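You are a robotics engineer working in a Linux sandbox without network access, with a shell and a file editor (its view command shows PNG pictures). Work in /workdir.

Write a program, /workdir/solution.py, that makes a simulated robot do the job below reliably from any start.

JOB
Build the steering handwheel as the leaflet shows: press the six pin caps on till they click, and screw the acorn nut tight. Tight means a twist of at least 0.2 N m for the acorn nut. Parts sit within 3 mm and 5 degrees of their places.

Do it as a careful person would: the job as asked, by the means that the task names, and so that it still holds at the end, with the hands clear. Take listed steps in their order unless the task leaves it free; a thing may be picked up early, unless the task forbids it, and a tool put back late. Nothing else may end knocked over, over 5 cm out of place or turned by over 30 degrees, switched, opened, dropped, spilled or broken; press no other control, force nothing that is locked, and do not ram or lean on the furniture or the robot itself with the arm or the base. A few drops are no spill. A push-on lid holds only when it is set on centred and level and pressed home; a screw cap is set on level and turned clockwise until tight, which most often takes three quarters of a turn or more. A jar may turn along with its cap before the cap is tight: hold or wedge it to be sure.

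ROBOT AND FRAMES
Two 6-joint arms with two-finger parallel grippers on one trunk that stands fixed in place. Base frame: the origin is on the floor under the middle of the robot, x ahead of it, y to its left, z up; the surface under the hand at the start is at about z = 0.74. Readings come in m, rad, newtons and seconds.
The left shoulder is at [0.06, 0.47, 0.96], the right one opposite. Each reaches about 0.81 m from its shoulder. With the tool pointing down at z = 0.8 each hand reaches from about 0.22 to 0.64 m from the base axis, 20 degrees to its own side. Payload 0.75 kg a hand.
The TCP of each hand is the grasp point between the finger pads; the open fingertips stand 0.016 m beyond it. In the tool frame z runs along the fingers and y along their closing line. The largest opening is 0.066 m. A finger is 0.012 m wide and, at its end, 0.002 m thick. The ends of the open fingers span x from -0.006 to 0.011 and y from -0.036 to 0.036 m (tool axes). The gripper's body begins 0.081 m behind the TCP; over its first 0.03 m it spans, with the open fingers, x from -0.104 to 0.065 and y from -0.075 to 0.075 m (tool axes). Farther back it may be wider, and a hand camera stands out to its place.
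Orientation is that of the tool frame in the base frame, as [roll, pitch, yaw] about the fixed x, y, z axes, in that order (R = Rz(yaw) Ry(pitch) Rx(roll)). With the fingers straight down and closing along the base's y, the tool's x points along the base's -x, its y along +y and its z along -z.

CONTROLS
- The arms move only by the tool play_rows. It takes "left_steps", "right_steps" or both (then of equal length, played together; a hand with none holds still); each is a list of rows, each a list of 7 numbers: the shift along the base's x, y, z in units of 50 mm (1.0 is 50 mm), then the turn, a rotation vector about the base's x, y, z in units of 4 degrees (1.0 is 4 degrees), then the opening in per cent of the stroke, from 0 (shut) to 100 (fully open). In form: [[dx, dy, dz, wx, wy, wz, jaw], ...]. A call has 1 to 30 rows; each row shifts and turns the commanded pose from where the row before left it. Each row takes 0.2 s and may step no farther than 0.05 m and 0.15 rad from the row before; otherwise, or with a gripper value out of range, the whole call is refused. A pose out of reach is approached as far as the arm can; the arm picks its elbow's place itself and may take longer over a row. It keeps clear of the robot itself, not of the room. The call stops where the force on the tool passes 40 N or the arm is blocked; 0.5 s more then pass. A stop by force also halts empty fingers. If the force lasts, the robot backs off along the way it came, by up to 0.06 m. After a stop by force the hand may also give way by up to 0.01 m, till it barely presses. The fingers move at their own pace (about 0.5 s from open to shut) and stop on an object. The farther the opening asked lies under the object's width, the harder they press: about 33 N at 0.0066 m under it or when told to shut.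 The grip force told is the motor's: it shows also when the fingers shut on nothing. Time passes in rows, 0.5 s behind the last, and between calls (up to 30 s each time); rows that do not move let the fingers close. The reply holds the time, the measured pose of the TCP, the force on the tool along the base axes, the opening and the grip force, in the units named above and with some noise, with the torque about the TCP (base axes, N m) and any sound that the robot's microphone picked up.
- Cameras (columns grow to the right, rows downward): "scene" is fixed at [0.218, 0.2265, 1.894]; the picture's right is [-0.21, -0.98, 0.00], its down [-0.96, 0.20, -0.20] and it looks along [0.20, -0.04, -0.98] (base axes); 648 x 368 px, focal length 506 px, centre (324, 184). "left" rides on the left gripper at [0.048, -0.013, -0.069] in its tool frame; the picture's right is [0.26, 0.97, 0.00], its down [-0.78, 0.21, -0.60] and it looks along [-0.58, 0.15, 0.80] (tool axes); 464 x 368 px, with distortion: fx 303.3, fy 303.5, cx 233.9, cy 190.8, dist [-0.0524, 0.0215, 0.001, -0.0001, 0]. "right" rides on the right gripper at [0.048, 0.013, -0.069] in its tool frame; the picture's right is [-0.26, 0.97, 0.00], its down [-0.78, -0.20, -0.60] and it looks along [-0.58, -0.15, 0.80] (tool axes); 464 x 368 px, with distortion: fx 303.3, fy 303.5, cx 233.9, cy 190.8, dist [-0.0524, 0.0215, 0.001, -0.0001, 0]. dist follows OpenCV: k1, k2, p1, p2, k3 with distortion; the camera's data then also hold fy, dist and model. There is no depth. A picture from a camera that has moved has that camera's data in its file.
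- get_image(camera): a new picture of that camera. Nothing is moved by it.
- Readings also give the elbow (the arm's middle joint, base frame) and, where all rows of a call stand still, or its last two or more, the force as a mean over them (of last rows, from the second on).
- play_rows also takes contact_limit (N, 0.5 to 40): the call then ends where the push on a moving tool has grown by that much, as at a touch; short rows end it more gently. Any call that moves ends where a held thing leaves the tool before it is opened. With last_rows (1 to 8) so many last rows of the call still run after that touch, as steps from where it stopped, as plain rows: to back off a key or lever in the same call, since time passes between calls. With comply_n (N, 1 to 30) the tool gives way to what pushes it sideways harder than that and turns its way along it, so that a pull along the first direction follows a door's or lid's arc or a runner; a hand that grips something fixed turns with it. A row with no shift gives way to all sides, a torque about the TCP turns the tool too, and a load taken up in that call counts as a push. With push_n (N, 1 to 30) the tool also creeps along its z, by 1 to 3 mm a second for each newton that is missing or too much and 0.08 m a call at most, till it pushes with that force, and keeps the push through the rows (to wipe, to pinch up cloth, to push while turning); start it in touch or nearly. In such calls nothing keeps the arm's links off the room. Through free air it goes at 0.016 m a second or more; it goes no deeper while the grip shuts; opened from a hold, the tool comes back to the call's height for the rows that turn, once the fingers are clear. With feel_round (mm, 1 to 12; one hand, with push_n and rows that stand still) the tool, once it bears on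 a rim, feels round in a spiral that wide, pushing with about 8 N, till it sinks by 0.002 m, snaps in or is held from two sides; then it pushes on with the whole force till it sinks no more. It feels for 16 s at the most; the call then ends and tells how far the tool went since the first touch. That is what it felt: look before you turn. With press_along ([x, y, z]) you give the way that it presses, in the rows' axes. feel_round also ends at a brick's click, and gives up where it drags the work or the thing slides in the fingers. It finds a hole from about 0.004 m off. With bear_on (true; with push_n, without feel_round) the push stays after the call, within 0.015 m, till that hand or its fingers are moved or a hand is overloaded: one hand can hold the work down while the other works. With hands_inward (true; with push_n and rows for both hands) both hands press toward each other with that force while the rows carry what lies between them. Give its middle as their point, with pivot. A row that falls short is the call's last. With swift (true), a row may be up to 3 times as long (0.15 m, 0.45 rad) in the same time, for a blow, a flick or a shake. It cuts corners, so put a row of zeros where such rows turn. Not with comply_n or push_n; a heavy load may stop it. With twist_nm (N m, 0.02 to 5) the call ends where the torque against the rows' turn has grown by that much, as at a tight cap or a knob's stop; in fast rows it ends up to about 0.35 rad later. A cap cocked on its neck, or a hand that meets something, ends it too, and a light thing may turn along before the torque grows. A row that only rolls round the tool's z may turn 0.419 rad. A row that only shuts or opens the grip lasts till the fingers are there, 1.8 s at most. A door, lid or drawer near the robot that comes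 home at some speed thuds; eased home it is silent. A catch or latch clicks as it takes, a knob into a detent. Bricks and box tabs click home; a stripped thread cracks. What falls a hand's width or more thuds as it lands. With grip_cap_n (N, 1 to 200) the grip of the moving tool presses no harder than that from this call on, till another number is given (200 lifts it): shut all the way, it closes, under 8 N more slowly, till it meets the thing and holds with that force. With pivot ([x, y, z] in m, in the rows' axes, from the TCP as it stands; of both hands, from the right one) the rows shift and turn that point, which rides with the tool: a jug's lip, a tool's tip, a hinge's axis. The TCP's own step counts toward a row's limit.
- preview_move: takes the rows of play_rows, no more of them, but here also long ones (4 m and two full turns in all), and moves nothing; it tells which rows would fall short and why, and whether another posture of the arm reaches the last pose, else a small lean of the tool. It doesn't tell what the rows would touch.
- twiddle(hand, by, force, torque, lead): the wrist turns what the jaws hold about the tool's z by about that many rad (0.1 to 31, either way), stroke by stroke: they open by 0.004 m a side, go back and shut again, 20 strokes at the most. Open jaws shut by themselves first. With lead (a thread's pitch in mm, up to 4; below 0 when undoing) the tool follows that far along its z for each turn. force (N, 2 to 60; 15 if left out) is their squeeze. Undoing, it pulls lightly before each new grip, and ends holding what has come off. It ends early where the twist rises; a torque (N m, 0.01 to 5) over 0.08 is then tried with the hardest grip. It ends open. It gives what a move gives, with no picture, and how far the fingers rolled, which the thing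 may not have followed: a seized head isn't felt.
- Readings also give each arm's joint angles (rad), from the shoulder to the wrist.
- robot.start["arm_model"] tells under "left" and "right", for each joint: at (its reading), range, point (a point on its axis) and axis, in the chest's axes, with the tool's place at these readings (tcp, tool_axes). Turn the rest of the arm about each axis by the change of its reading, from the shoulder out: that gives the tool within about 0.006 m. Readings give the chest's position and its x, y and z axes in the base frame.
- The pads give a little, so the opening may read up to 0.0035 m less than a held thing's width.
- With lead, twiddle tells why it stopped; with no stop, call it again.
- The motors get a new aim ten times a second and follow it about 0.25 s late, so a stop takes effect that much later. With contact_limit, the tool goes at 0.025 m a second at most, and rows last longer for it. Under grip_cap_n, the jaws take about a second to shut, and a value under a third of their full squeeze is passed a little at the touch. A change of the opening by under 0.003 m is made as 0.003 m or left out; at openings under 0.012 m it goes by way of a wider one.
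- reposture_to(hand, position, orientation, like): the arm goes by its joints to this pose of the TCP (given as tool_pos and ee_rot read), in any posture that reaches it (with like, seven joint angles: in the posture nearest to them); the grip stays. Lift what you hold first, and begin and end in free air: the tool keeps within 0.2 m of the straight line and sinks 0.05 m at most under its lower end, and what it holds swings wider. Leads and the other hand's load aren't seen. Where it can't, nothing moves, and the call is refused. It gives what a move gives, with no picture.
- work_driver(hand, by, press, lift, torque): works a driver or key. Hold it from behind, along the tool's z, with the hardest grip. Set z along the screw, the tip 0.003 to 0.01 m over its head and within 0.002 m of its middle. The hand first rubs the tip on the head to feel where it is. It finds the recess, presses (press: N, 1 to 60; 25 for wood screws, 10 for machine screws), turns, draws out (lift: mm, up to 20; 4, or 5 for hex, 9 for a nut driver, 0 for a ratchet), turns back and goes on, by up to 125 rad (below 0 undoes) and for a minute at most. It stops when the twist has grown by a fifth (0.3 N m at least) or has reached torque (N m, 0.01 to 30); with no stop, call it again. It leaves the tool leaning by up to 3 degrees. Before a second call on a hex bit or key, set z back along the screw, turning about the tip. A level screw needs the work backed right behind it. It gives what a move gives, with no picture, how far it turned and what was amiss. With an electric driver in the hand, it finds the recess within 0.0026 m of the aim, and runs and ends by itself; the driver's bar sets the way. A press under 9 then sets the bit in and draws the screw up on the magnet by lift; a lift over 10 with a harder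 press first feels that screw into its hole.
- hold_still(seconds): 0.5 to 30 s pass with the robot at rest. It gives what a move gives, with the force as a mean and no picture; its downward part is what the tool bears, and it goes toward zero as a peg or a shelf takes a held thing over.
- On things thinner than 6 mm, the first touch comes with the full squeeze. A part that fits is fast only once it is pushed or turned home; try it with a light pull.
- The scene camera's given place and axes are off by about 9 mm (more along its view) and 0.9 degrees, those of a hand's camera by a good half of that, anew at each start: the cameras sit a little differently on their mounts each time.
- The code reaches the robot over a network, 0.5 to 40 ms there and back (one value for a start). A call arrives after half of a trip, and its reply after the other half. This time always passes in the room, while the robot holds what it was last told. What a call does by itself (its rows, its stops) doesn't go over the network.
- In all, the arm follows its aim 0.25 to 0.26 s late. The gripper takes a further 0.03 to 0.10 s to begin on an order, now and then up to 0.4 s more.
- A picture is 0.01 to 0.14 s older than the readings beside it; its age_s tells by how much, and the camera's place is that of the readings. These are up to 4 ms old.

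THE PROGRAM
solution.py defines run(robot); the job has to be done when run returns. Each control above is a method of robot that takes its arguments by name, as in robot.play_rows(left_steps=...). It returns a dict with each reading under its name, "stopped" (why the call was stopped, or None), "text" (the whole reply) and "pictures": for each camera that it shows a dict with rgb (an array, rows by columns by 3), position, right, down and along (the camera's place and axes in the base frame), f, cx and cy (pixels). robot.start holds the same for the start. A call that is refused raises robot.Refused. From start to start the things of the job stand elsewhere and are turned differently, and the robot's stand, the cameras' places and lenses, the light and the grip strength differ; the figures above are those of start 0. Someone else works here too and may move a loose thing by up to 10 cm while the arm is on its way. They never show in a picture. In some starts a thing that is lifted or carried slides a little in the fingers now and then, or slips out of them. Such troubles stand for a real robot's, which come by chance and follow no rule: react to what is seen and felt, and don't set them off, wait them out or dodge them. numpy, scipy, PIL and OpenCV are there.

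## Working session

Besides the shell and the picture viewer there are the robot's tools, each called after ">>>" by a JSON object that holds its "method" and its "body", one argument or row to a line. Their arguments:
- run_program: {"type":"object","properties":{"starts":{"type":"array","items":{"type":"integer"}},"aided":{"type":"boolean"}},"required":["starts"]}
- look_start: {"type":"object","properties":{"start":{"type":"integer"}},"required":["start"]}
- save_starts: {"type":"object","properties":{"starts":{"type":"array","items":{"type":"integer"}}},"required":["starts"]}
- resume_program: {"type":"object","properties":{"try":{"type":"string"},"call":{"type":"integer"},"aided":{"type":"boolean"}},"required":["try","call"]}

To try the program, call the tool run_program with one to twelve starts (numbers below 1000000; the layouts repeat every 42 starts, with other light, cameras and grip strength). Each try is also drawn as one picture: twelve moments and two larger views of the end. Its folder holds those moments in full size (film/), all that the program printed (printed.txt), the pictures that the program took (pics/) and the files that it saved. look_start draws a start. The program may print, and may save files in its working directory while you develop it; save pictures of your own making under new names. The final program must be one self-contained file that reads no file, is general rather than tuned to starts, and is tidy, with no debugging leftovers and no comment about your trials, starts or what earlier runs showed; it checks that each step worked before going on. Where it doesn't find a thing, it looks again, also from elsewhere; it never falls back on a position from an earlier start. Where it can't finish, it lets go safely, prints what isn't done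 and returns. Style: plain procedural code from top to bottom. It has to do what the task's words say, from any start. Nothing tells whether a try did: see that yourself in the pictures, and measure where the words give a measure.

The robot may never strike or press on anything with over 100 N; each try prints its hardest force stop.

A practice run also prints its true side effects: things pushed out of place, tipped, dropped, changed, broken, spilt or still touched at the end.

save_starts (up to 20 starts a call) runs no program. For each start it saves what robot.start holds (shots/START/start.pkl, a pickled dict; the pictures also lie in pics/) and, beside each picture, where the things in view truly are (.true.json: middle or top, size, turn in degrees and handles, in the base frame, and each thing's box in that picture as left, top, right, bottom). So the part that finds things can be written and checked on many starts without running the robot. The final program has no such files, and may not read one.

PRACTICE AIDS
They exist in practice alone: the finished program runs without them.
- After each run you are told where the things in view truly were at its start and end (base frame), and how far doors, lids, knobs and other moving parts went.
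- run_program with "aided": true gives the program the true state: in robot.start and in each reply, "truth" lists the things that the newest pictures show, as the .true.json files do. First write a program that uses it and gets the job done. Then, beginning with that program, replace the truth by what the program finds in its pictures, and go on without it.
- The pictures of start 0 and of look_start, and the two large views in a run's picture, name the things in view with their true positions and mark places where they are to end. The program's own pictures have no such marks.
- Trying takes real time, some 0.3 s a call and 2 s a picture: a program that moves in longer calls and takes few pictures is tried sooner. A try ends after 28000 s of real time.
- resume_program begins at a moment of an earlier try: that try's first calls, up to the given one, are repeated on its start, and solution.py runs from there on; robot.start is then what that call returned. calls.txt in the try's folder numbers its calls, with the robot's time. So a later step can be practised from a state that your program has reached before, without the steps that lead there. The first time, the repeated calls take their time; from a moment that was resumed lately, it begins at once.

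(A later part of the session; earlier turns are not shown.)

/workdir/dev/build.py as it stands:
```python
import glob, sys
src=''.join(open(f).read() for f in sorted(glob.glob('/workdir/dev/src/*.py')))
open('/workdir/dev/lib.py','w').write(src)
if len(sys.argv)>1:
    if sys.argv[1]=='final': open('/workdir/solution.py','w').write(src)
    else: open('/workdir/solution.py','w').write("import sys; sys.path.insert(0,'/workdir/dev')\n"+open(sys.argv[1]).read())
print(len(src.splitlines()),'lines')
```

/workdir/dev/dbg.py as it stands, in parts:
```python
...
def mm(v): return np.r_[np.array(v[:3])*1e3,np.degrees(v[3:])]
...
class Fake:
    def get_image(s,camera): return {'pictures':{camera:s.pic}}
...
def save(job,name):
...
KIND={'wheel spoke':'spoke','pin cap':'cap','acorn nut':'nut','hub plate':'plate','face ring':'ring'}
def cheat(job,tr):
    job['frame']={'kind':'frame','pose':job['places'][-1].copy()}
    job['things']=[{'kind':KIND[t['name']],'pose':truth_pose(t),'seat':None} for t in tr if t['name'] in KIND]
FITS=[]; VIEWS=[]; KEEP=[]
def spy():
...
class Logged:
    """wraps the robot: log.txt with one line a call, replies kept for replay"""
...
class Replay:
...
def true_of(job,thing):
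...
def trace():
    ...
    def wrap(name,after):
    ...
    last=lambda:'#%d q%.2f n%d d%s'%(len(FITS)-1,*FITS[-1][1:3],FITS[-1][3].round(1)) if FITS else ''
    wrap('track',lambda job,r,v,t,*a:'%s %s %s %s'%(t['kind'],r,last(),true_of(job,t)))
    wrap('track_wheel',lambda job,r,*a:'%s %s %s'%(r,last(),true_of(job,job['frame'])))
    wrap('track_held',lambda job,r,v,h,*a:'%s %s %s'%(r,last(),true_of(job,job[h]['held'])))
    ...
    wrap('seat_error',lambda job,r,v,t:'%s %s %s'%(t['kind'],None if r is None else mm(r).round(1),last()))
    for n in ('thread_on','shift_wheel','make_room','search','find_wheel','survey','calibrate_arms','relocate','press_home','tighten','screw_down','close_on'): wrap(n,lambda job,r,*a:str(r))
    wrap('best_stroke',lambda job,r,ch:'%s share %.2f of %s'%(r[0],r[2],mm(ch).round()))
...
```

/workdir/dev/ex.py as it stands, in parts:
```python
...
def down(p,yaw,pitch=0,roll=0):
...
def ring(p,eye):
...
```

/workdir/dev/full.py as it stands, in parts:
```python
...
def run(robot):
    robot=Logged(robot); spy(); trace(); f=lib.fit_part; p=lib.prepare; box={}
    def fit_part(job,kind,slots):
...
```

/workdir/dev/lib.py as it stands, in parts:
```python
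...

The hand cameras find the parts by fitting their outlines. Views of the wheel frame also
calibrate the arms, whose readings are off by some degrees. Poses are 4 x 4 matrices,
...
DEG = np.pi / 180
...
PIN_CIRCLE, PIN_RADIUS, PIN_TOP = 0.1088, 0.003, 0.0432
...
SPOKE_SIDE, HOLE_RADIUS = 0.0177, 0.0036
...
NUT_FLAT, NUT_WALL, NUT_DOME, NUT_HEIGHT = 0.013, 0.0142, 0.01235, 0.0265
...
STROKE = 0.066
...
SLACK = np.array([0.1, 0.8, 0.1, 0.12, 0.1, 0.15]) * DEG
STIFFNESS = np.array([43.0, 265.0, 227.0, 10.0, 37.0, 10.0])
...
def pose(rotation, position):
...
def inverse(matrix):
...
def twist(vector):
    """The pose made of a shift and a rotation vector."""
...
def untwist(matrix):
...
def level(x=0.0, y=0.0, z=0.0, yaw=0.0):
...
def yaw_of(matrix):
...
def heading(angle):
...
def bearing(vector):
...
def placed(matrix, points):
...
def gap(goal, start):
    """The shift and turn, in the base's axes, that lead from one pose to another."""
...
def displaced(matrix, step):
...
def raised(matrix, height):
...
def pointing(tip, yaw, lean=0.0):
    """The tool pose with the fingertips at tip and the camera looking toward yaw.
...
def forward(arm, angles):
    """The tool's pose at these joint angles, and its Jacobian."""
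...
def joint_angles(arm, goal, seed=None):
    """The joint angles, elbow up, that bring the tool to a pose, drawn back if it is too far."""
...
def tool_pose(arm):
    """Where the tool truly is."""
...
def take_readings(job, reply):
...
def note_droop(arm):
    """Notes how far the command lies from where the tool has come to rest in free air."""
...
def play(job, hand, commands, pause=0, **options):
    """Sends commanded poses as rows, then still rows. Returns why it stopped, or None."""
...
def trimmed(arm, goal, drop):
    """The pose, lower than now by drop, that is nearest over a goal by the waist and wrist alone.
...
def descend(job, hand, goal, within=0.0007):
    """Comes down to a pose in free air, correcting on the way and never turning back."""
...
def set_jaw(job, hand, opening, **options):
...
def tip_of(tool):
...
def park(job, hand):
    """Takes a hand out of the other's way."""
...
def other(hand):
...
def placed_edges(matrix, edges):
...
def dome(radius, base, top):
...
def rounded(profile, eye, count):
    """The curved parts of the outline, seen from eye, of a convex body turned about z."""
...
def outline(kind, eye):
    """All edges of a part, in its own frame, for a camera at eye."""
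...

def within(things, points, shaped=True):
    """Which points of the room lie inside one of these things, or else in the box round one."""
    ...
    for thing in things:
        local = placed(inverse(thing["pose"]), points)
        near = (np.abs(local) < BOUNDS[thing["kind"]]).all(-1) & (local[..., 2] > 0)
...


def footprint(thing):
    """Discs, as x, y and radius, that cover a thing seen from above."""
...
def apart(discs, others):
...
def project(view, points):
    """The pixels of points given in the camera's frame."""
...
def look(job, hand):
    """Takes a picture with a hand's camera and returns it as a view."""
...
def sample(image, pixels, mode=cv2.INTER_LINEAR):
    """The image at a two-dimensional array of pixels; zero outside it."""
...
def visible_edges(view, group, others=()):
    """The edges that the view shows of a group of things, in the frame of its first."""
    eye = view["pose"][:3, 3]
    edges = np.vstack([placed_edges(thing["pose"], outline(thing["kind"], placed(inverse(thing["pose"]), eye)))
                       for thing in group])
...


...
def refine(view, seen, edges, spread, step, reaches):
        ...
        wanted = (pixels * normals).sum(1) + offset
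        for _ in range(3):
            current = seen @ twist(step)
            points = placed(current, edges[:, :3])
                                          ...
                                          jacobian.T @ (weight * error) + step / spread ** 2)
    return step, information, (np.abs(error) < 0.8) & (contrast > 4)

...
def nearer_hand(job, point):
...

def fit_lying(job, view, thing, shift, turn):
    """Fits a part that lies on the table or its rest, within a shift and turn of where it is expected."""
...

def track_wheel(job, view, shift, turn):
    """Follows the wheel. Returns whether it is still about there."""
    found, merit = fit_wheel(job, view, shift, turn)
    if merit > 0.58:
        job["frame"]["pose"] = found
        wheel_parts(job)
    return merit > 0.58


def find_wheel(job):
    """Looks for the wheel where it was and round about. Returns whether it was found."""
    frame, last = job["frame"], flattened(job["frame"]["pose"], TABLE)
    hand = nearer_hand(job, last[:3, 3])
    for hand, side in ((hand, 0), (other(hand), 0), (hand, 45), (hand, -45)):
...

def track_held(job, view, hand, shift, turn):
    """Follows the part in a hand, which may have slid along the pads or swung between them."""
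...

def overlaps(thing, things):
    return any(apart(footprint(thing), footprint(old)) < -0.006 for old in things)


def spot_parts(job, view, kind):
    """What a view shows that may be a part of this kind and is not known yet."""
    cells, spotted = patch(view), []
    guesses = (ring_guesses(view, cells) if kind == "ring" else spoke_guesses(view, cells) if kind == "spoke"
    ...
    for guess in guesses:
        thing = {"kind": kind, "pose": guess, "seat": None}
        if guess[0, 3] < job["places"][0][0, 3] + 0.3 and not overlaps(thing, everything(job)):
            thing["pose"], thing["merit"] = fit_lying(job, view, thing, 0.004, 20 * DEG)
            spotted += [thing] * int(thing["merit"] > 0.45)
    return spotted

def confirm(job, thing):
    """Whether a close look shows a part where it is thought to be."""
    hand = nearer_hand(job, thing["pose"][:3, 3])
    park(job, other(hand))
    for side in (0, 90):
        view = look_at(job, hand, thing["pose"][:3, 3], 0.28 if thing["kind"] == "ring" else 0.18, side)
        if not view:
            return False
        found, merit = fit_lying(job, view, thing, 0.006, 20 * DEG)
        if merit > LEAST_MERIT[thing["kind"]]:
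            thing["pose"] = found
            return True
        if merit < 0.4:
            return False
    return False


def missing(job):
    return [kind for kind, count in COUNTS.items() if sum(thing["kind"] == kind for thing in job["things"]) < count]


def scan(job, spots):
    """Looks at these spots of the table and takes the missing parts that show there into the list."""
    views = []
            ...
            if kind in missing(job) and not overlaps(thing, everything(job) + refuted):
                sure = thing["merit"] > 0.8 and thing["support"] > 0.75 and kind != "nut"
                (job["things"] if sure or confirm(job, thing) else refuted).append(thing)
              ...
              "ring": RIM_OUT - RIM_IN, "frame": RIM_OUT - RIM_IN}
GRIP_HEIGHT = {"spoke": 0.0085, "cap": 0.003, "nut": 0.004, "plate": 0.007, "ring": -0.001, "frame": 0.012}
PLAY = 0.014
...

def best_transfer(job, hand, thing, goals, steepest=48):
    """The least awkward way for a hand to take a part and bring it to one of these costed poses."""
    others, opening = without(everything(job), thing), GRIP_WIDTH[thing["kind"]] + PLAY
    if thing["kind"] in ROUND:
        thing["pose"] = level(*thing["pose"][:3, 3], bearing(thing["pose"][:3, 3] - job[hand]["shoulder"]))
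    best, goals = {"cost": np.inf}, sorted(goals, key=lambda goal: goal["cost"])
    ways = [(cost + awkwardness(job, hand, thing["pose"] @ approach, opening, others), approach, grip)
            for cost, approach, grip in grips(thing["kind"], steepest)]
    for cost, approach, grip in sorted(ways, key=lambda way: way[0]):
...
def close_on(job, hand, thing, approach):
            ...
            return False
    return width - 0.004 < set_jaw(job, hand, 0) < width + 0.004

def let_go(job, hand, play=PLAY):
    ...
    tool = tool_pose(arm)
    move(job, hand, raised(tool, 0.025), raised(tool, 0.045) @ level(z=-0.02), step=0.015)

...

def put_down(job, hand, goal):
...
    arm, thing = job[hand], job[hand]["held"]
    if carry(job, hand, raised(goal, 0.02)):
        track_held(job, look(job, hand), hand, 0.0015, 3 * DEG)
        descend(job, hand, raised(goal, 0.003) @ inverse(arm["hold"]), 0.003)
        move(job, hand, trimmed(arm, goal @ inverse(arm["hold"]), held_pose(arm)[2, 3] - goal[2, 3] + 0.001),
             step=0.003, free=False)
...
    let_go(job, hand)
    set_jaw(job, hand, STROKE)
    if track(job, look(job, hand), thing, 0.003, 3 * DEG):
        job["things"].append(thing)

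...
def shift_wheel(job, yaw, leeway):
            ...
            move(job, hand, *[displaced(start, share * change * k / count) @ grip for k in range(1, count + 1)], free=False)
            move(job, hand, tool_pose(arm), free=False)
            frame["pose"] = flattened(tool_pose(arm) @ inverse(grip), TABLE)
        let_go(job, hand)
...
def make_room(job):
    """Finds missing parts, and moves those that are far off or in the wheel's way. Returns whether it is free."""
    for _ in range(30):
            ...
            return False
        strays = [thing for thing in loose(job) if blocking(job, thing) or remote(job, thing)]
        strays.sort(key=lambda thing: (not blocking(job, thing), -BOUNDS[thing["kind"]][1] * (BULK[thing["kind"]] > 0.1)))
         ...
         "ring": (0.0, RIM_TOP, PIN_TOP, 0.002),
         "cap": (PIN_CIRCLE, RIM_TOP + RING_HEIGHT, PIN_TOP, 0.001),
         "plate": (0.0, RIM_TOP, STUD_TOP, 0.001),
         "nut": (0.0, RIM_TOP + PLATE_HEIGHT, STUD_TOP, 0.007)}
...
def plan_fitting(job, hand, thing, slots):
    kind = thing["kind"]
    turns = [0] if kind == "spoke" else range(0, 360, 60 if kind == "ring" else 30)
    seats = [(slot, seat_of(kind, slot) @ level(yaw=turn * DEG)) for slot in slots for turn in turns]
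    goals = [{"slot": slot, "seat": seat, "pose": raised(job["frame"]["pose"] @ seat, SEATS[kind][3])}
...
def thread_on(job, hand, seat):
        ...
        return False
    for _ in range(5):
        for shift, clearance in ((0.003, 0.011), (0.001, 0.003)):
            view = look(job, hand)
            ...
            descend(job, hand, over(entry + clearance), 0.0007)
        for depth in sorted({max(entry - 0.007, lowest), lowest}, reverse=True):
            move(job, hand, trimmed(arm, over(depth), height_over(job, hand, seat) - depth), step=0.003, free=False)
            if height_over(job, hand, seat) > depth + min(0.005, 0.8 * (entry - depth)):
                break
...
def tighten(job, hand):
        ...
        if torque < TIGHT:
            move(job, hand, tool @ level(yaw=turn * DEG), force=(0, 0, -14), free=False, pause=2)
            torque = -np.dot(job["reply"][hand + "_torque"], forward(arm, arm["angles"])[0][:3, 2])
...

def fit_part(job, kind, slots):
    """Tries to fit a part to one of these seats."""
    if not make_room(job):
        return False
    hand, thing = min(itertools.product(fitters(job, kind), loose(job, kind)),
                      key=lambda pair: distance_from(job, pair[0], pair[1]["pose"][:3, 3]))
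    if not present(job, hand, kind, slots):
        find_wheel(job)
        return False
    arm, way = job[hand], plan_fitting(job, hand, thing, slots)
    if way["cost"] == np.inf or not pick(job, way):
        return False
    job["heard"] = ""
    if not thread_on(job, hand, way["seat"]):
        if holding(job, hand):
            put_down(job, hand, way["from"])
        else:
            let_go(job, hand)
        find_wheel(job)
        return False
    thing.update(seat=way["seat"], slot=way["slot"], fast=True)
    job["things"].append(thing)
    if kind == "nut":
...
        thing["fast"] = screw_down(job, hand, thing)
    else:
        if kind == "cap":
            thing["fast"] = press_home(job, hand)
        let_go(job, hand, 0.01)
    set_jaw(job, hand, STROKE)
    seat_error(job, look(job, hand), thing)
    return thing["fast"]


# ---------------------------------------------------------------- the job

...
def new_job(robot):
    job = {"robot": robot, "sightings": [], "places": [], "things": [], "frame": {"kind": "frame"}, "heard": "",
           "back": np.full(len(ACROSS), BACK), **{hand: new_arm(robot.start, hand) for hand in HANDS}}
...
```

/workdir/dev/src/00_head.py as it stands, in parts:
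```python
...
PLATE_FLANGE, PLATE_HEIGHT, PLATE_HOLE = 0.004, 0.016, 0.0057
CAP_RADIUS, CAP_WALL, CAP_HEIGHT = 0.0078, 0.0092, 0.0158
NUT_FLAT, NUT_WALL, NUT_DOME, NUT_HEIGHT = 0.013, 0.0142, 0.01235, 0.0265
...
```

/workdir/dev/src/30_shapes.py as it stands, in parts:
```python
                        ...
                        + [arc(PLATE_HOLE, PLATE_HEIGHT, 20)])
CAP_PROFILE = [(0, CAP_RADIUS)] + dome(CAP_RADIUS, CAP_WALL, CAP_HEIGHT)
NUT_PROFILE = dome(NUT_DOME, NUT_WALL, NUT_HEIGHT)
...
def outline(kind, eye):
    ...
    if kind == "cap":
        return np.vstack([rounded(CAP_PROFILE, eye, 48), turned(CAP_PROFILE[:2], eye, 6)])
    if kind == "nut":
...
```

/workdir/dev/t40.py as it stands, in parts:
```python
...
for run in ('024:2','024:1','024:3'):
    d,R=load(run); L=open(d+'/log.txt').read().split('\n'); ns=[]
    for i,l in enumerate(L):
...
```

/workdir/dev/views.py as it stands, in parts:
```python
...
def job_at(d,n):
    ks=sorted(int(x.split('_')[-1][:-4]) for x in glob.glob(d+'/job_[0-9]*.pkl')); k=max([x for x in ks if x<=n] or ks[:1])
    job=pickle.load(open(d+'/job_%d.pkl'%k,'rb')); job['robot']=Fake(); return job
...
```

View /tmp/m.png

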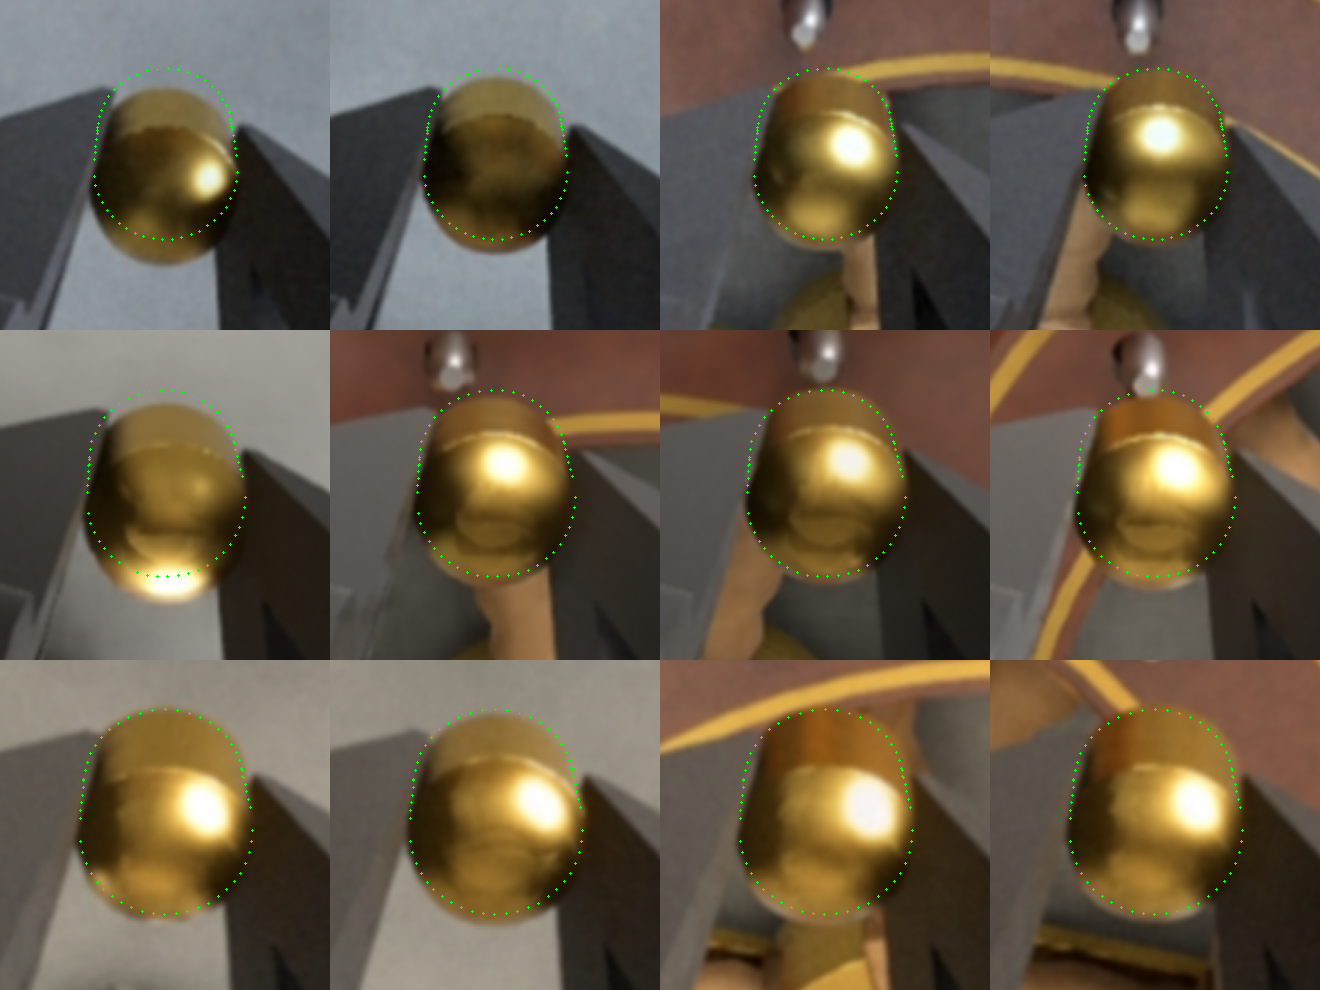

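```bash
cd /workdir/dev; cat > t41.py <<'EOF'
from views import *
from scipy.optimize import least_squares
data=[]
for run in ('024:2','024:1','024:3'):
    d,R=load(run); L=open(d+'/log.txt').read().split('\n')
    for i,l in enumerate(L):
        if re.search('pick cap (left|right) True.*lean 0',l) if (re:=__import__('re')) else 0:
            n=next(int(x.split()[0]) for x in L[i:] if 'get_' in x); g=next(int(x.split()[0]) for x in L[i::-1] if 'close_on>set_jaw' in x)
            note=next(x for x in L[i:] if 'track_held' in x)
            if not re.search('tilt [01]$',note): continue
            job,v=view_at(d,R,n); take_readings(job,R[g][1]); z=tip_of(tool_pose(job[v['hand']]))[2]-TABLE
            data.append((v,z))
print(len(data),[round(z*1e3,1) for v,z in data],[t['size'] for t in R[0][1]['truth'] if t['name']=='pin cap'][:1])
pickle.dump(data,open('/tmp/caps.pkl','wb'))
def model(p,eye):
    r,wall,dr,h=p; prof=[(0,r),(wall,r)]+dome(dr,wall,h)
    return np.vstack([rounded(prof,eye,60),arc(r,wall,20,bearing(eye)+np.array([-1.1,1.1]))])
p=np.array([7.9,8.5,7.8,16.2])/1e3; off=np.zeros((len(data),2))
def pts(p,k):
    v,z=data[k]; P=v['tool']@inverse(pointing([0,0,z],0))@level(*off[k]); e=model(p,placed(inverse(P),v['pose'][:3,3])); return P,e
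for k,(v,z) in enumerate(data):
    v['open']=np.ones_like(v['open']); P,e=pts(p,k); r=fit_edges(v,P,e,np.array([.002,.0005,0,0,0,0])); off[k]=(inverse(P)@r['pose'])[:2,3]
for it in range(5):
    T=[]
    for k,(v,z) in enumerate(data):
        P,e=pts(p,k); px,nm=edge_pixels(v,inverse(v['pose'])@P,e); o,c=find_edges(v,px,nm,e[:,6],3); T.append((nm,(px*nm).sum(1)+o,c>8))
    def res(x):
        off[:]=x[4:].reshape(-1,2)/1e3; out=[]
        for k,(v,z) in enumerate(data):
            P,e=pts(x[:4]/1e3,k); out.append(((project(v,placed(inverse(v['pose'])@P,e[:,:3]))*T[k][0]).sum(1)-T[k][1])*T[k][2])
        return np.concatenate(out)
    s=least_squares(res,np.r_[p,off.ravel()]*1e3,loss='cauchy',f_scale=.4,diff_step=1e-3,max_nfev=8); p=s.x[:4]/1e3; res(s.x); print(p*1e3,np.median(abs(s.fun[s.fun!=0])))
print((off*1e3).T.round(1))
ims=[]
for k in range(0,len(data),3):
    P,e=pts(p,k); ims.append(crop(data[k][0],placed(P,np.array([0,0,.008])),45,300,[(placed_edges(P,e),(0,255,0))]))
sheet(ims[:8],4)
EOF
python t41.py
```

```text
19 [np.float64(1.1), np.float64(2.2), np.float64(2.9), np.float64(3.0), np.float64(3.3), np.float64(1.2), np.float64(3.1), np.float64(2.0), np.float64(2.5), np.float64(-0.7), np.float64(3.5), np.float64(1.7), np.float64(2.5), np.float64(3.8), np.float64(3.5), np.float64(2.8), np.float64(3.8), np.float64(2.4), np.float64(3.3)] [[0.016, 0.016, 0.016]]
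[ 8.01  9.06  7.88 16.77] 0.28238005928947985
[ 8.06  8.93  7.91 16.82] 0.26735423864704444
[ 8.07  8.91  7.91 16.79] 0.2698810193651724
[ 8.07  8.91  7.91 16.8 ] 0.26303847220863474
[ 8.07  8.91  7.91 16.83] 0.26159980271746264
[[ 1.8  1.   0.9  0.4  0.3  1.3  0.7 -0.5  0.1  0.3  1.2 -0.3  0.8  0.3 -0.2  1.  -0.7  0.5  0.9]
 [ 0.4  0.4  0.4  0.4  0.4  0.4  0.3  0.3  0.2  0.1  0.   0.1  0.1 -0.2  0.1  0.1 -0.1  0.3 -0.2]]
```

View /tmp/m.png

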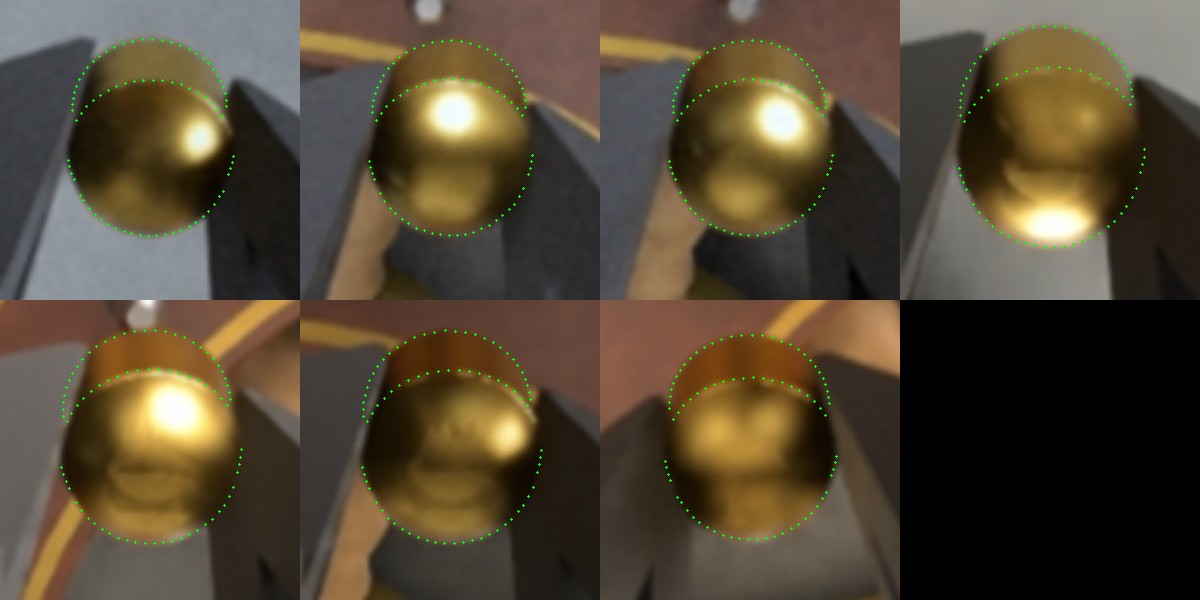

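```bash
cd /workdir/dev; python - <<'EOF'
def sub(f,a,b,n=1):
    s=open('src/'+f).read(); assert s.count(a)>=1,(f,a); open('src/'+f,'w').write(s.replace(a,b,n))
sub('00_head.py','CAP_RADIUS, CAP_WALL, CAP_HEIGHT = 0.0078, 0.0092, 0.0158','CAP_RADIUS, CAP_WALL, CAP_DOME, CAP_HEIGHT = 0.008, 0.0088, 0.0078, 0.0165')
sub('30_shapes.py','CAP_PROFILE = [(0, CAP_RADIUS)] + dome(CAP_RADIUS, CAP_WALL, CAP_HEIGHT)','CAP_PROFILE = [(0, CAP_RADIUS), (CAP_WALL, CAP_RADIUS)] + dome(CAP_DOME, CAP_WALL, CAP_HEIGHT)[1:]')
sub('30_shapes.py','turned(CAP_PROFILE[:2], eye, 6)])','turned(CAP_PROFILE[:2], eye, 6),\n                          arc(CAP_RADIUS, CAP_WALL, 20, bearing(eye) + np.array([-1.1, 1.1]))])')
EOF
python build.py; cat > t42.py <<'EOF'
from views import *
import re
ims=[]; out=[]
for run,ns in (('024:3',(1119,1121,2139)),('024:2',(952,)),('024:1',(1100,1088))):
    d,R=load(run)
    for n in ns:
        while R[n][0]!='get_image': n-=1
        job,v=view_at(d,R,n); 
        if n in(952,2139): continue
        lib.track_wheel(job,v,.003,.02); g=wheel_parts(job); ring=[t for t in g if t['kind']=='ring'][0]
        f=fit(v,[ring],(.001,.001,.0005,.003,.003,.003),without(g,ring)); print(run,n,f['share'],mm(untwist(inverse(ring['pose'])@f['pose'])))
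        ring2={**ring,'pose':f['pose']}; e=placed_edges(f['pose'],visible_edges(v,[ring2],without(g,ring)))
        px=project(v,placed(inverse(v['pose']),e[:,:3])); mid=e[np.abs(np.hypot(*placed(inverse(f['pose']),e[:,:3])[:,:2].T)-.1197)<.0002]; dd=np.linalg.norm(mid[:,:3]-v['pose'][:3,3],axis=1)
        for k in (np.argsort(dd)[4],np.argsort(dd)[-3]): ims.append(crop(v,(mid[k,:3]-f['pose'][:3,3])*[.92,.92,1]+f['pose'][:3,3],70,340,[(e,(0,255,0))]))
sheet(ims,4)
EOF
python t42.py
```

```text
1766 lines
024:3 1112 0.6242424242424243 [ 0.15  0.1  -0.17 -0.05  0.05  0.01]
024:3 1121 0.5625 [-0.46  0.42  0.21 -0.   -0.07 -0.03]
024:1 1088 0.7829457364341085 [-0.04 -0.03 -0.04  0.03  0.02  0.  ]
024:1 1088 0.7829457364341085 [-0.04 -0.03 -0.04  0.03  0.02  0.  ]
```

View /tmp/m.png

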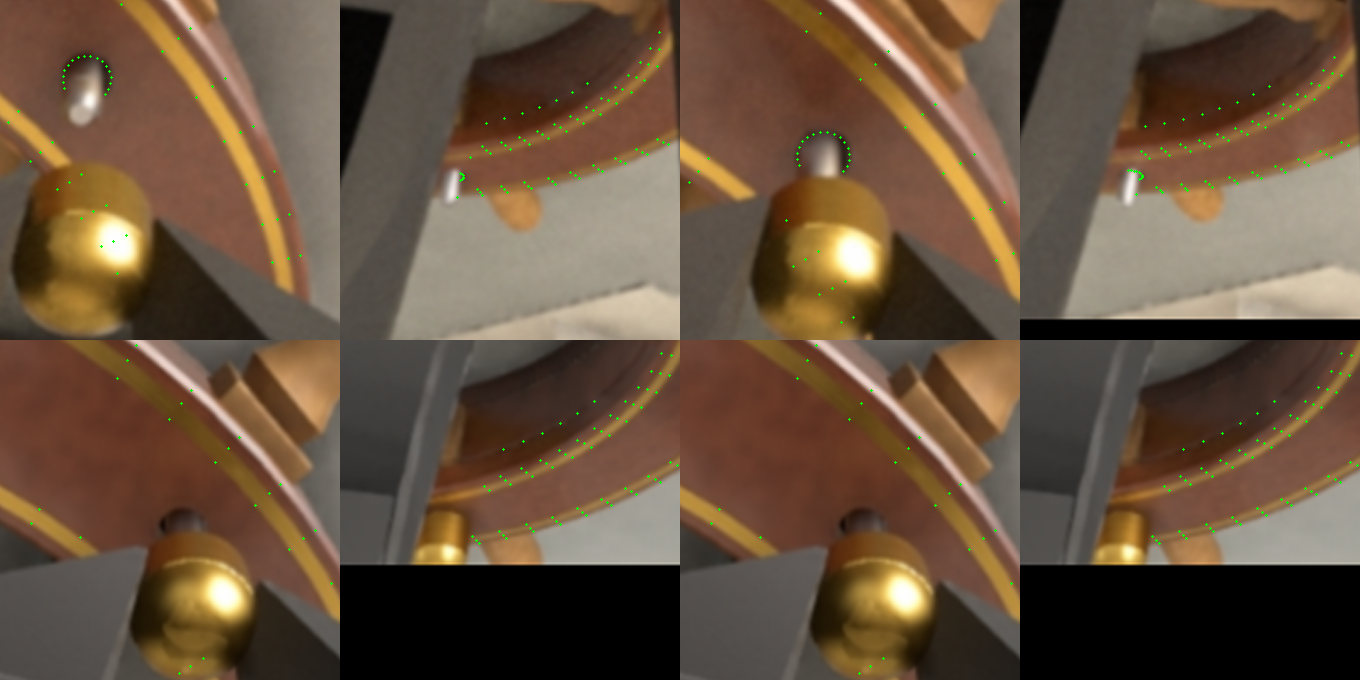

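```bash
cd /workdir/dev; git init -q . 2>/dev/null; git add src *.py >/dev/null; git -c user.name=a -c user.email=a@b commit -qm "first full flow" ; cat > t43.py <<'EOF'
from views import *
import re
rng=np.random.default_rng(0); rows=[]
def merits(v,job,P):
    job['frame']['pose']=P; g=wheel_parts(job); e=visible_edges(v,g,neighbours(job,g)); seen=inverse(v['pose'])@P
    if len(e)<12: return None
    px,nm=edge_pixels(v,seen,e); z=placed(seen,e[:,:3])[:,2]; o,c=find_edges(v,px,nm,e[:,6],2); out=[]
    for tol in (.8,np.maximum(.8,.0004*303/z)):
        m=(abs(o)<tol)&(c>4); out+=[m.mean(),np.average(m,weights=z**-2),np.average(m,weights=z**-3)]
    return [len(e)]+out
for run in sys.argv[1:]:
    d,R=load(run); L=open(d+'/log.txt').read().split('\n'); n=0; first=None
    for l in L:
        if l and l[0]!=' ': n=int(l.split()[0])
        if 'MARK' in l and first is None: first=n
        if 'track_wheel' in l and first and rng.random()<.45:
            job,v=view_at(d,R,n); t=[t for t in job['robot'].truth if t['name']=='wheel frame']
            if not t: continue
            k=max(int(x.split('_')[-1][:-4]) for x in glob.glob(d+'/job_[0-9]*.pkl') if int(x.split('_')[-1][:-4])<=n)
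            t0=next(t for kk,r in R[k::-1] if kk=='get_image' for t in r['truth'] if t['name']=='wheel frame'); t=t[0]; F=job['frame']['pose']
            P=level(*(F[:2,3]+np.subtract(t['centre'],t0['centre'])[:2]),F[2,3],yaw_of(F)+(t['yaw']-t0['yaw'])*DEG)
            job['things']=[x for x in job['things'] if x['seat'] is not None]
            job['frame']['pose']=P; P,_=fit_wheel(job,v,.002,.02); good=merits(v,job,P)
            if good is None: continue
            stage=len(job['things']); rows.append([1,stage]+good)
            for _ in range(2):
                a=rng.uniform(0,7); job['frame']['pose']=P@level(*heading(a)*rng.uniform(.008,.035),0,rng.normal()*.12); Q,_=fit_wheel(job,v,.004,.04); e=mm(gap(Q,P))
                if np.hypot(*e[:2])+abs(e[5])*1.9>3 and (m:=merits(v,job,Q)): rows.append([0,stage]+m)
np.save('/tmp/rows_%s.npy'%sys.argv[1][-1],rows)
EOF
export OMP_NUM_THREADS=1 OPENBLAS_NUM_THREADS=1; (python t43.py 024:1 024:2 & python t43.py 024:3; wait); python - <<'EOF'
import numpy as np; np.set_printoptions(precision=2,suppress=True,linewidth=150)
r=np.vstack([np.load('/tmp/rows_%s.npy'%k) for k in '13'])
for nm,sel in (('pre-ring',r[:,1]<7),('ring on',r[:,1]>=7)):
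    g,b=r[sel&(r[:,0]==1)],r[sel&(r[:,0]==0)]; print(nm,len(g),len(b),'n min',g[:,2].min())
    print(' good',*np.percentile(g[:,3:],[0,5,50],axis=0),sep='\n   '); print(' bad',*np.percentile(b[:,3:],[50,95,100],axis=0),sep='\n   ')
EOF
```

```text
pre-ring 52 74 n min 157.0
 good
   [0.28 0.28 0.27 0.3  0.3  0.29]
   [0.39 0.41 0.41 0.4  0.44 0.45]
   [0.72 0.7  0.7  0.74 0.74 0.74]
 bad
   [0.18 0.17 0.17 0.19 0.18 0.18]
   [0.33 0.34 0.35 0.35 0.36 0.37]
   [0.43 0.46 0.47 0.44 0.46 0.48]
ring on 133 176 n min 253.0
 good
   [0.55 0.54 0.53 0.61 0.58 0.57]
   [0.62 0.61 0.6  0.65 0.65 0.65]
   [0.72 0.71 0.71 0.74 0.74 0.74]
 bad
   [0.19 0.17 0.17 0.2  0.19 0.18]
   [0.37 0.38 0.39 0.4  0.41 0.41]
   [0.55 0.56 0.58 0.6  0.64 0.66]bash: git: command not found
bash: git: command not found
```

```bash
cd /workdir/dev; mkdir -p old; cp -r src old/src_024; cat > ed.py <<'EOF'
import glob
def sub(f,a,b,n=1):
    f=glob.glob('/workdir/dev/src/%s*'%f)[0]; s=open(f).read(); assert s.count(a)>=1,(f,a); open(f,'w').write(s.replace(a,b,n))
def func(f,name,text):
    """replaces a top-level function"""
    import re
    f=glob.glob('/workdir/dev/src/%s*'%f)[0]; s=open(f).read(); m=re.search(r'^def %s\(.*?(?=^\S|\Z)'%name,s[:],re.S|re.M)
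    a=m.start(); m2=re.compile(r'\n\n\n(?=\S)|\n\Z').search(s,a); text=text.strip('\n')
    open(f,'w').write(s[:a]+text+s[m2.start():] if text else s[:a-3]+s[m2.start():])
EOF
python - <<'EOF'
from ed import *
# --- arm
func('20','move','''
def move(job, hand, *goals, step=0.03, free=True):
    """Moves the tool straight to each true pose in turn, taking up the slack of the joints.

    A move that may touch something is not free.
    """
    arm = job[hand]
    angles, commands = arm["angles"], []
    for goal in goals:
        first, last = angles, joint_angles(arm, goal) - arm["bias"]
        start, end = forward(arm, first)[0], forward(arm, last)[0]
        count = int(max(np.linalg.norm(gap(end, start)[:3]) / step, np.abs(last - first).max() / 0.12)) + 1
        for share in np.arange(1, count + 1) / count:
            between = first + share * (last - first)
            target = pose(forward(arm, between)[0][:3, :3], start[:3, 3] + share * (end[:3, 3] - start[:3, 3]))
            following = joint_angles(arm, target, between)
            arm["slack"] = np.clip(arm["slack"] + (following - angles) / (0.04 * DEG), -1, 1)
            angles = following
            commands.append(displaced(forward(arm, angles + SLACK * arm["slack"])[0], arm["droop"]))
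    stopped = play(job, hand, commands)
    if free and not stopped:
        note_droop(arm)
    return stopped


def push(job, hand, goal, *forces):
    """Commands the soft joints as far beyond a pose as they need to push down there with each force in turn."""
    arm = job[hand]
    angles = joint_angles(arm, goal, arm["angles"] + arm["bias"]) - arm["bias"]
    bend = -forward(arm, angles)[1][2] / STIFFNESS
    commands = [forward(arm, angles + SLACK * arm["slack"] + force * bend)[0] for force in forces]
    return play(job, hand, [displaced(command, arm["droop"]) for command in commands], pause=2)
''')
# --- shapes
sub('30','''        return np.vstack([rounded(CAP_PROFILE, eye, 48), turned(CAP_PROFILE[:2], eye, 6),
                          arc(CAP_RADIUS, CAP_WALL, 20, bearing(eye) + np.array([-1.1, 1.1]))])''',
'''        near = bearing(eye) + np.array([-1.1, 1.1])
        rims = [arc(CAP_RADIUS, CAP_WALL, 20, near), arc(CAP_RADIUS, 0, 20, near), arc(PIN_RADIUS, 0, 12)]
        return np.vstack([rounded(CAP_PROFILE, eye, 48), turned(CAP_PROFILE[:2], eye, 6)] + rims[:3 if eye[2] < 0 else 1])''')
sub('30','''def within(things''','''# How a part lies that has fallen over, in a level frame under it.
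FALLEN = {"spoke": level(0, SPOKE_SIDE / 2, SPOKE_SIDE / 2) @ twist([0, 0, 0, np.pi / 2, 0, 0]),
          "cap": twist([-CAP_HEIGHT / 2, 0, CAP_RADIUS, 0, np.pi / 2, 0]),
          "nut": twist([-NUT_HEIGHT / 2, 0, NUT_FLAT, 0, np.pi / 2, 0])}


def body_pose(thing):
    return thing["pose"] @ FALLEN[thing["kind"]] if thing.get("fallen") else thing["pose"]


def within(things''')
sub('30','local = placed(inverse(thing["pose"]), points)','local = placed(inverse(body_pose(thing)), points)')
sub('40','''placed_edges(thing["pose"], outline(thing["kind"], placed(inverse(thing["pose"]), eye)))''','''placed_edges(body_pose(thing), outline(thing["kind"], placed(inverse(body_pose(thing)), eye)))''')
sub('40','(np.abs(error) < 0.8) & (contrast > 4)','(np.abs(error) < np.maximum(0.8, 0.12 / points[:, 2])) & (contrast > 4)')
# --- tracking
func('57','fit_lying','''
def shows_hole(view, spoke):
    points = placed(inverse(view["pose"]) @ spoke, np.array([(x, 0, SPOKE_SIDE) for x in (0, -0.01, 0.01)]))
    hole, *wood = sample(view["image"], project(view, points)[None])[0]
    return min(np.linalg.norm(hole - colour) / (np.linalg.norm(colour) + 1) for colour in wood) > 0.25


def fit_lying(job, view, thing, shift, turn):
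    """Fits a part that lies on the table or its rest, within a shift and turn of where it is expected."""
    kind = thing["kind"]
    turn = 0 if kind in ROUND and not thing["fallen"] else min(turn, 3 * DEG) if kind == "spoke" else turn
    found = fit(view, [thing], (shift, shift, 0.001, 0.2 * DEG, 0.2 * DEG, turn), neighbours(job, [thing]))
    wrong_side = kind == "spoke" and shows_hole(view, found["pose"]) == thing["fallen"]
    return flattened(found["pose"], thing["pose"][2, 3]), merit_of(found) * (0.68 if wrong_side else 1)


def postures(thing):
    """A part at its place in each way that it may lie after a fall."""
    kind, turns = thing["kind"], [0] if thing["kind"] == "spoke" else np.arange(12) * 30 * DEG
    return [{**thing, "fallen": False}] + [{**thing, "fallen": True, "pose": thing["pose"] @ level(yaw=turn)}
                                           for turn in turns if kind in FALLEN]
''')
func('57','track_wheel','''
def track_wheel(job, view, shift, turn):
    """Follows the wheel. Returns whether it is still about there."""
    frame, last = job["frame"], job["frame"]["pose"]
    frame["pose"], merit = fit_wheel(job, view, shift, turn)
    if merit < 0.68:
        again = fit_wheel(job, view, 0.005, 2.5 * DEG)
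        frame["pose"], merit = again if again[1] > merit + 0.05 else (frame["pose"], merit)
    if merit < 0.55:
        frame["pose"] = last
    wheel_parts(job)
    return merit >= 0.55
''')
sub('60','''thing = {"kind": kind, "pose": guess, "seat": None}
        if guess[0, 3] < job["places"][0][0, 3] + 0.3 and not overlaps(thing, everything(job)):
            thing["pose"], thing["merit"] = fit_lying(job, view, thing, 0.004, 20 * DEG)
            spotted += [thing] * int(thing["merit"] > 0.45)''','''thing = {"kind": kind, "pose": guess, "seat": None, "fallen": False}
        if guess[0, 3] < job["places"][0][0, 3] + 0.3 and not overlaps(thing, everything(job)):
            options = postures(thing) if job["last seen"] is not None else [thing]
            for option in options:
                option["pose"], option["merit"] = fit_lying(job, view, option, 0.004, 20 * DEG)
            best = max(options, key=lambda option: option["merit"])
            spotted += [best] * int(best["merit"] > 0.45)''')
func('60','overlaps','''
def overlaps(thing, things):
    """Whether one of these things is where a part is thought to lie. A small one may lie inside the wheel."""
    if thing["kind"] in ("cap", "nut"):
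        return within(things, placed(thing["pose"], [0, 0, 0.005] + 0.004 * AROUND)).any()
    return any(apart(footprint(thing), footprint(old)) < -0.006 for old in things)
''')
sub('60','''BENCH = ''','''AROUND = np.vstack([np.eye(3), -np.eye(3)])
BENCH = ''')
func('60','confirm','''
def confirm(job, thing):
    """Whether close looks show a part about where it is thought to be; they also tell how it lies."""
    kind, hand = thing["kind"], nearer_hand(job, thing["pose"][:3, 3])
    options = [{**option, "merits": []} for option in postures(thing)]
    park(job, other(hand))
    for side in (0, 90, -90):
        view = look_at(job, hand, thing["pose"][:3, 3], 0.28 if kind == "ring" else 0.18, side)
        if not view:
            return False
        for option in options:
            option["pose"], merit = fit_lying(job, view, option, 0.006 if side == 0 else 0.0015, 20 * DEG)
            option["merits"] += [merit]
        options.sort(key=lambda option: -sum(option["merits"]))
        best, merits = options[0], options[0]["merits"]
        rival = max([sum(option["merits"]) for option in options if option["fallen"] != best["fallen"]], default=0)
        if max(merits) < 0.4:
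            return False
        if max(merits) > LEAST_MERIT[kind] and (sum(merits) > rival + 0.12 or side < 0):
            thing.update(pose=best["pose"], fallen=best["fallen"])
            return True
    return False
''')
sub('60','thing["support"] > 0.75 and kind != "nut"','thing["support"] > 0.75 and kind != "nut" and job["last seen"] is None')
sub('90','"heard": "",','"heard": "", "last seen": None,\n          ')
# --- handling
sub('70','"cap": 0.003,','"cap": 0.0015,')
sub('70','''def best_transfer(''','''def righting_grips(kind):
    """The ways to take a fallen part: a cost, the tool's pose there, and its pose when the part is set down.

    Most ways tip the part by so much that it drops upright when it is let go.
    """
    if kind == "spoke":
        def rolled(yaw, roll):
            return level(-0.033, 0, SPOKE_SIDE / 2) @ twist([0, 0, 0, roll * DEG, 0, 0]) @ pointing([0, 0, -0.0035], yaw)
        return [(0.5, rolled(yaw, -20 * side), raised(rolled(yaw, 38 * side), 0.003))
                for yaw in (0, np.pi) for side in (-1, 1)]

    def leaning(point, yaw, lean):
        tool = pointing(np.zeros(3), yaw, lean * DEG)
        return level(*point - (tool @ PADS)[:3, 3]) @ tool
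    wall = np.array([0, 0, 0.007 if kind == "cap" else 0.009])
    lying = placed(FALLEN[kind], wall)
    tipping = [(0.5, leaning(lying, yaw, first), leaning(wall + [0, 0, 0.002], yaw, second))
               for yaw, first, second in ((np.pi, 40, -28), (np.pi, 45, -18), (0, -30, 38), (0, -20, 44))]
    return tipping + [(2.5, leaning(lying, yaw, lean), leaning(lying, yaw, lean))
                      for yaw in (0, np.pi) for lean in (0, 20, -20, 40)]


def best_transfer(''')
sub('70','''    if thing["kind"] in ROUND:
''','''    if thing["kind"] in ROUND and not thing["fallen"]:
''')
sub('70','''            for cost, approach, grip in grips(thing["kind"], steepest)]''','''            for cost, approach, grip in (righting_grips(kind) if thing["fallen"] else grips(kind, steepest))]''')
sub('70','''    others, opening = without(everything(job), thing), GRIP_WIDTH[thing["kind"]] + PLAY
    if thing["kind"] in''','''    kind = thing["kind"]
    others, opening = without(everything(job), thing), GRIP_WIDTH[kind] + PLAY
    if kind in''')
sub('70','width - 0.004 < set_jaw(job, hand, 0) < width + 0.004','abs(set_jaw(job, hand, 0) - width) < 0.005')
sub('70','''    move(job, hand, raised(tool, 0.025), raised(tool, 0.045) @ level(z=-0.02), step=0.015)''','''    move(job, hand, tool @ level(z=-0.02), raised(tool, 0.035) @ level(z=-0.03), step=0.015)''')
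func('70','put_down','''
def put_down(job, hand, goal):
    """Sets the held part down on the table or its rest, and takes it into the list if it is seen there."""
    arm, thing = job[hand], job[hand]["held"]
    if carry(job, hand, raised(goal, 0.025)):
        descend(job, hand, raised(goal, 0.008) @ inverse(arm["hold"]), 0.003)
        move(job, hand, trimmed(arm, goal @ inverse(arm["hold"]), held_pose(arm)[2, 3] - goal[2, 3]), step=0.003, free=False)
    thing.update(pose=flattened(held_pose(arm), goal[2, 3]), seat=None)
    let_go(job, hand)
    set_jaw(job, hand, STROKE)
    if not thing["fallen"] and track(job, look(job, hand), thing, 0.003, 3 * DEG) or confirm(job, thing):
        job["things"].append(thing)
''')
# --- wheel
func('75','shift_wheel','''
def drag_wheel(job, hand, change):
    """Slides and turns the wheel by its rim. The hand leads by as much as the arm and the grip give way."""
    arm, start = job[hand], job["frame"]["pose"]
    grip, length = inverse(start) @ tool_pose(arm), np.linalg.norm(change * [1, 1, 0, 0, 0, PIN_CIRCLE])
    count, goals = int(length / 0.01) + 2, []
    for number in range(1, count + 1):
        wheel = displaced(start, change * number / count)
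        inward = wheel[:2, 3] - (wheel @ grip)[:2, 3]
        turn = PIN_CIRCLE * change[5] + (inward[0] * change[1] - inward[1] * change[0]) / PIN_CIRCLE
        lead = np.r_[0.01 * change[:2], 0, 0, 0, 8 * DEG * turn] / length * min(1, number / 2)
        goals.append(displaced(wheel @ grip, lead))
    move(job, hand, *goals, free=False)
    move(job, hand, tool_pose(arm), free=False)
    job["frame"]["pose"] = displaced(start, change)


def shift_wheel(job, yaw, leeway):
    """Slides the wheel to its station and turns it to a yaw, stroke by stroke. Returns whether it got there."""
    frame = job["frame"]
    for ease in np.linspace(1, 3, 8):
        change = gap(level(*job["stations"][0], 0, yaw), frame["pose"]) * [1, 1, 0, 0, 0, 1]
        if np.hypot(*change[:2]) < ease * leeway and abs(change[5]) < ease * 8 * DEG:
            return True
        hand, grip, share = best_stroke(job, change)
        if not hand:
            return False
        if close_on(job, hand, frame, grip):
            drag_wheel(job, hand, share * change)
        let_go(job, hand)
        set_jaw(job, hand, STROKE)
        if not track_wheel(job, look(job, hand), 0.008, 4 * DEG):
            find_wheel(job)
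            if any(blocking(job, thing) for thing in loose(job)):
                return False
    return False
''')
sub('75','if blocking(job, thing) or remote(job, thing)]','if thing["fallen"] or blocking(job, thing) or remote(job, thing)]')
sub('75','''"""Finds missing parts, and moves those that are far off or in the wheel's way. Returns whether it is free."""''','''"""Finds missing parts, and moves those that are fallen, far off or in the wheel's way. Returns whether it is free."""''')
# --- fitting
sub('80','PIN_TOP, 0.001),\n         "plate"','PIN_TOP, 0.003),\n         "plate"')
sub('80','''    for _ in range(5):
        for shift, clearance''','''    for _ in range(3):
        for shift, clearance''')
sub('80','''sorted({max(entry - 0.007, lowest), lowest}, reverse=True)''','''sorted({max(entry - 0.006, lowest), lowest}, reverse=True)''')
sub('80','''depth + min(0.005, 0.8 * (entry - depth))''','''depth + min(0.005, 0.7 * (entry - depth))''')
func('80','press_home','''
def clicked(job):
    """Whether a cap was heard to snap on, and not to pop off again."""
    return job["heard"].rfind("snap") > job["heard"].rfind("pop")


def press_home(job, hand, cap):
    """Presses on a cap with the fingertips, harder and harder. Returns whether it clicked."""
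    arm = job[hand]
    touch = pointing(placed(cap["pose"], np.array([0, 0, CAP_HEIGHT])), bearing(-tool_pose(arm)[:2, 0]))
    arm["jaw"] = 0.005
    move(job, hand, raised(touch, 0.016))
    descend(job, hand, raised(touch, 0.003), 0.0012)
    touch = trimmed(arm, touch, gap(tool_pose(arm), touch)[2])
    move(job, hand, touch, free=False)
    for force in (9, 15, 21, 27, 33):
        if clicked(job) or push(job, hand, touch, force - 3, force):
            break
    move(job, hand, raised(touch, 0.008), step=0.003, free=False)
    move(job, hand, raised(touch, 0.05))
    return clicked(job)
''')
sub('80','''            move(job, hand, tool @ level(yaw=turn * DEG), force=(0, 0, -14), free=False, pause=2)''','''            push(job, hand, tool @ level(yaw=turn * DEG), *((14,) if turn else (5, 10, 14)))''')
sub('80','''    move(job, hand, tool_pose(arm), free=False)
    return torque''','''    push(job, hand, tool_pose(arm), 7, 0)
    return torque''')
func('80','fit_part','''
def fit_part(job, kind, slots):
    """Tries to fit a part to one of these seats."""
    if not make_room(job):
        return False
    pairs = [(hand, thing) for hand in fitters(job, kind) for thing in loose(job, kind) if not thing["fallen"]]
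    if not pairs:
        return False
    hand, thing = min(pairs, key=lambda pair: distance_from(job, pair[0], pair[1]["pose"][:3, 3]))
    if not present(job, hand, kind, slots):
        return False
    arm, way = job[hand], plan_fitting(job, hand, thing, slots)
    if way["cost"] == np.inf or not pick(job, way):
        return False
    job["heard"] = ""
    if not thread_on(job, hand, way["seat"]):
        if holding(job, hand):
            put_down(job, hand, way["from"])
        else:
            let_go(job, hand)
        find_wheel(job)
        return False
    thing.update(seat=way["seat"], slot=way["slot"], fast=True)
    job["things"].append(thing)
    if kind == "nut":
        thing["seat"], arm["held"] = raised(way["seat"], THREAD), None
        thing["fast"] = screw_down(job, hand, thing)
    else:
        let_go(job, hand, 0.01)
    set_jaw(job, hand, STROKE)
    seat_error(job, look(job, hand), thing)
    if kind == "cap":
        thing["fast"] = clicked(job) or press_home(job, hand, thing)
    return thing["fast"]
''')
EOF
sed -i "s/    robot=Logged(robot); spy(); trace(); f=lib.fit_part/    import shutil; shutil.copy(lib.__file__,'lib_used.py'); robot=Logged(robot); spy(); trace(); f=lib.fit_part/" full.py
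python - <<'EOF'
s=open('/workdir/dev/dbg.py').read()
s=s.replace("'%s %s %s %s'%(t['kind'],r,last(),true_of(job,t)))\n    wrap('pick'","'%s %s fallen %s %s %s'%(t['kind'],r,t['fallen'],[round(f[1],2) for f in FITS[-13:]] if t['kind'] in('cap','nut') else last(),true_of(job,t)))\n    wrap('pick'")
s=s.replace("'seat':None} for t in tr","'seat':None,'fallen':False} for t in tr")
s+='''
def resume(robot,run,n):
    import glob
    d=glob.glob('/workdir/runs/%s_start%s'%tuple(run.split(':')))[0]; job=pickle.load(open(d+'/job_%s.pkl'%n,'rb')); robot=Logged(robot); robot.n=n; job['robot']=robot; spy(); trace()
    job.setdefault('last seen',None)
    for t in job['things']: t.setdefault('fallen',False)
    if 'left_tool_pos' in robot.start: take_readings(job,robot.start)
    return job
def brief(job,kinds):
    return [(t['centre'],t['yaw'],t['tilt']) for t in job['robot'].get_image(camera='scene')['truth'] if KIND.get(t['name'],t['name'][6:]) in kinds]
'''
open('/workdir/dev/dbg.py','w').write(s)
EOF
grep MARK ../runs/024_start1/log.txt | tr -d '\n' | tr -s ' '; cat > p11.py <<'EOF'
from dbg import *
def run(robot):
    job=resume(robot,'024:1',703); del job['stations'][:-1]
    for i in range(8):
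        sl=open_slots(job,'cap',range(6))
        if sl: print(lib.fit_part(job,'cap',sl),end=' ')
    print(lib.fit_part(job,'plate',(0,)),lib.fit_part(job,'nut',(0,)))
EOF
python build.py p11.py
```

```text
 MARK 206 spoke [0, 2, 4] MARK 251 spoke [0, 2] MARK 310 spoke [2] MARK 329 spoke [2] MARK 417 spoke [1, 3, 5] MARK 450 spoke [1, 5] MARK 496 spoke [5] MARK 515 spoke [5] MARK 557 ring [0] MARK 702 cap [0, 1, 2, 3, 4, 5] MARK 737 cap [0, 2, 3, 4, 5] MARK 907 cap [0, 2, 3, 4, 5] MARK 956 cap [0, 3, 4, 5] MARK 1033 cap [0, 4, 5] MARK 1101 cap [0, 5] MARK 1140 cap [5] MARK 1177 plate [0] MARK 1211 nut [0]1863 lines
```

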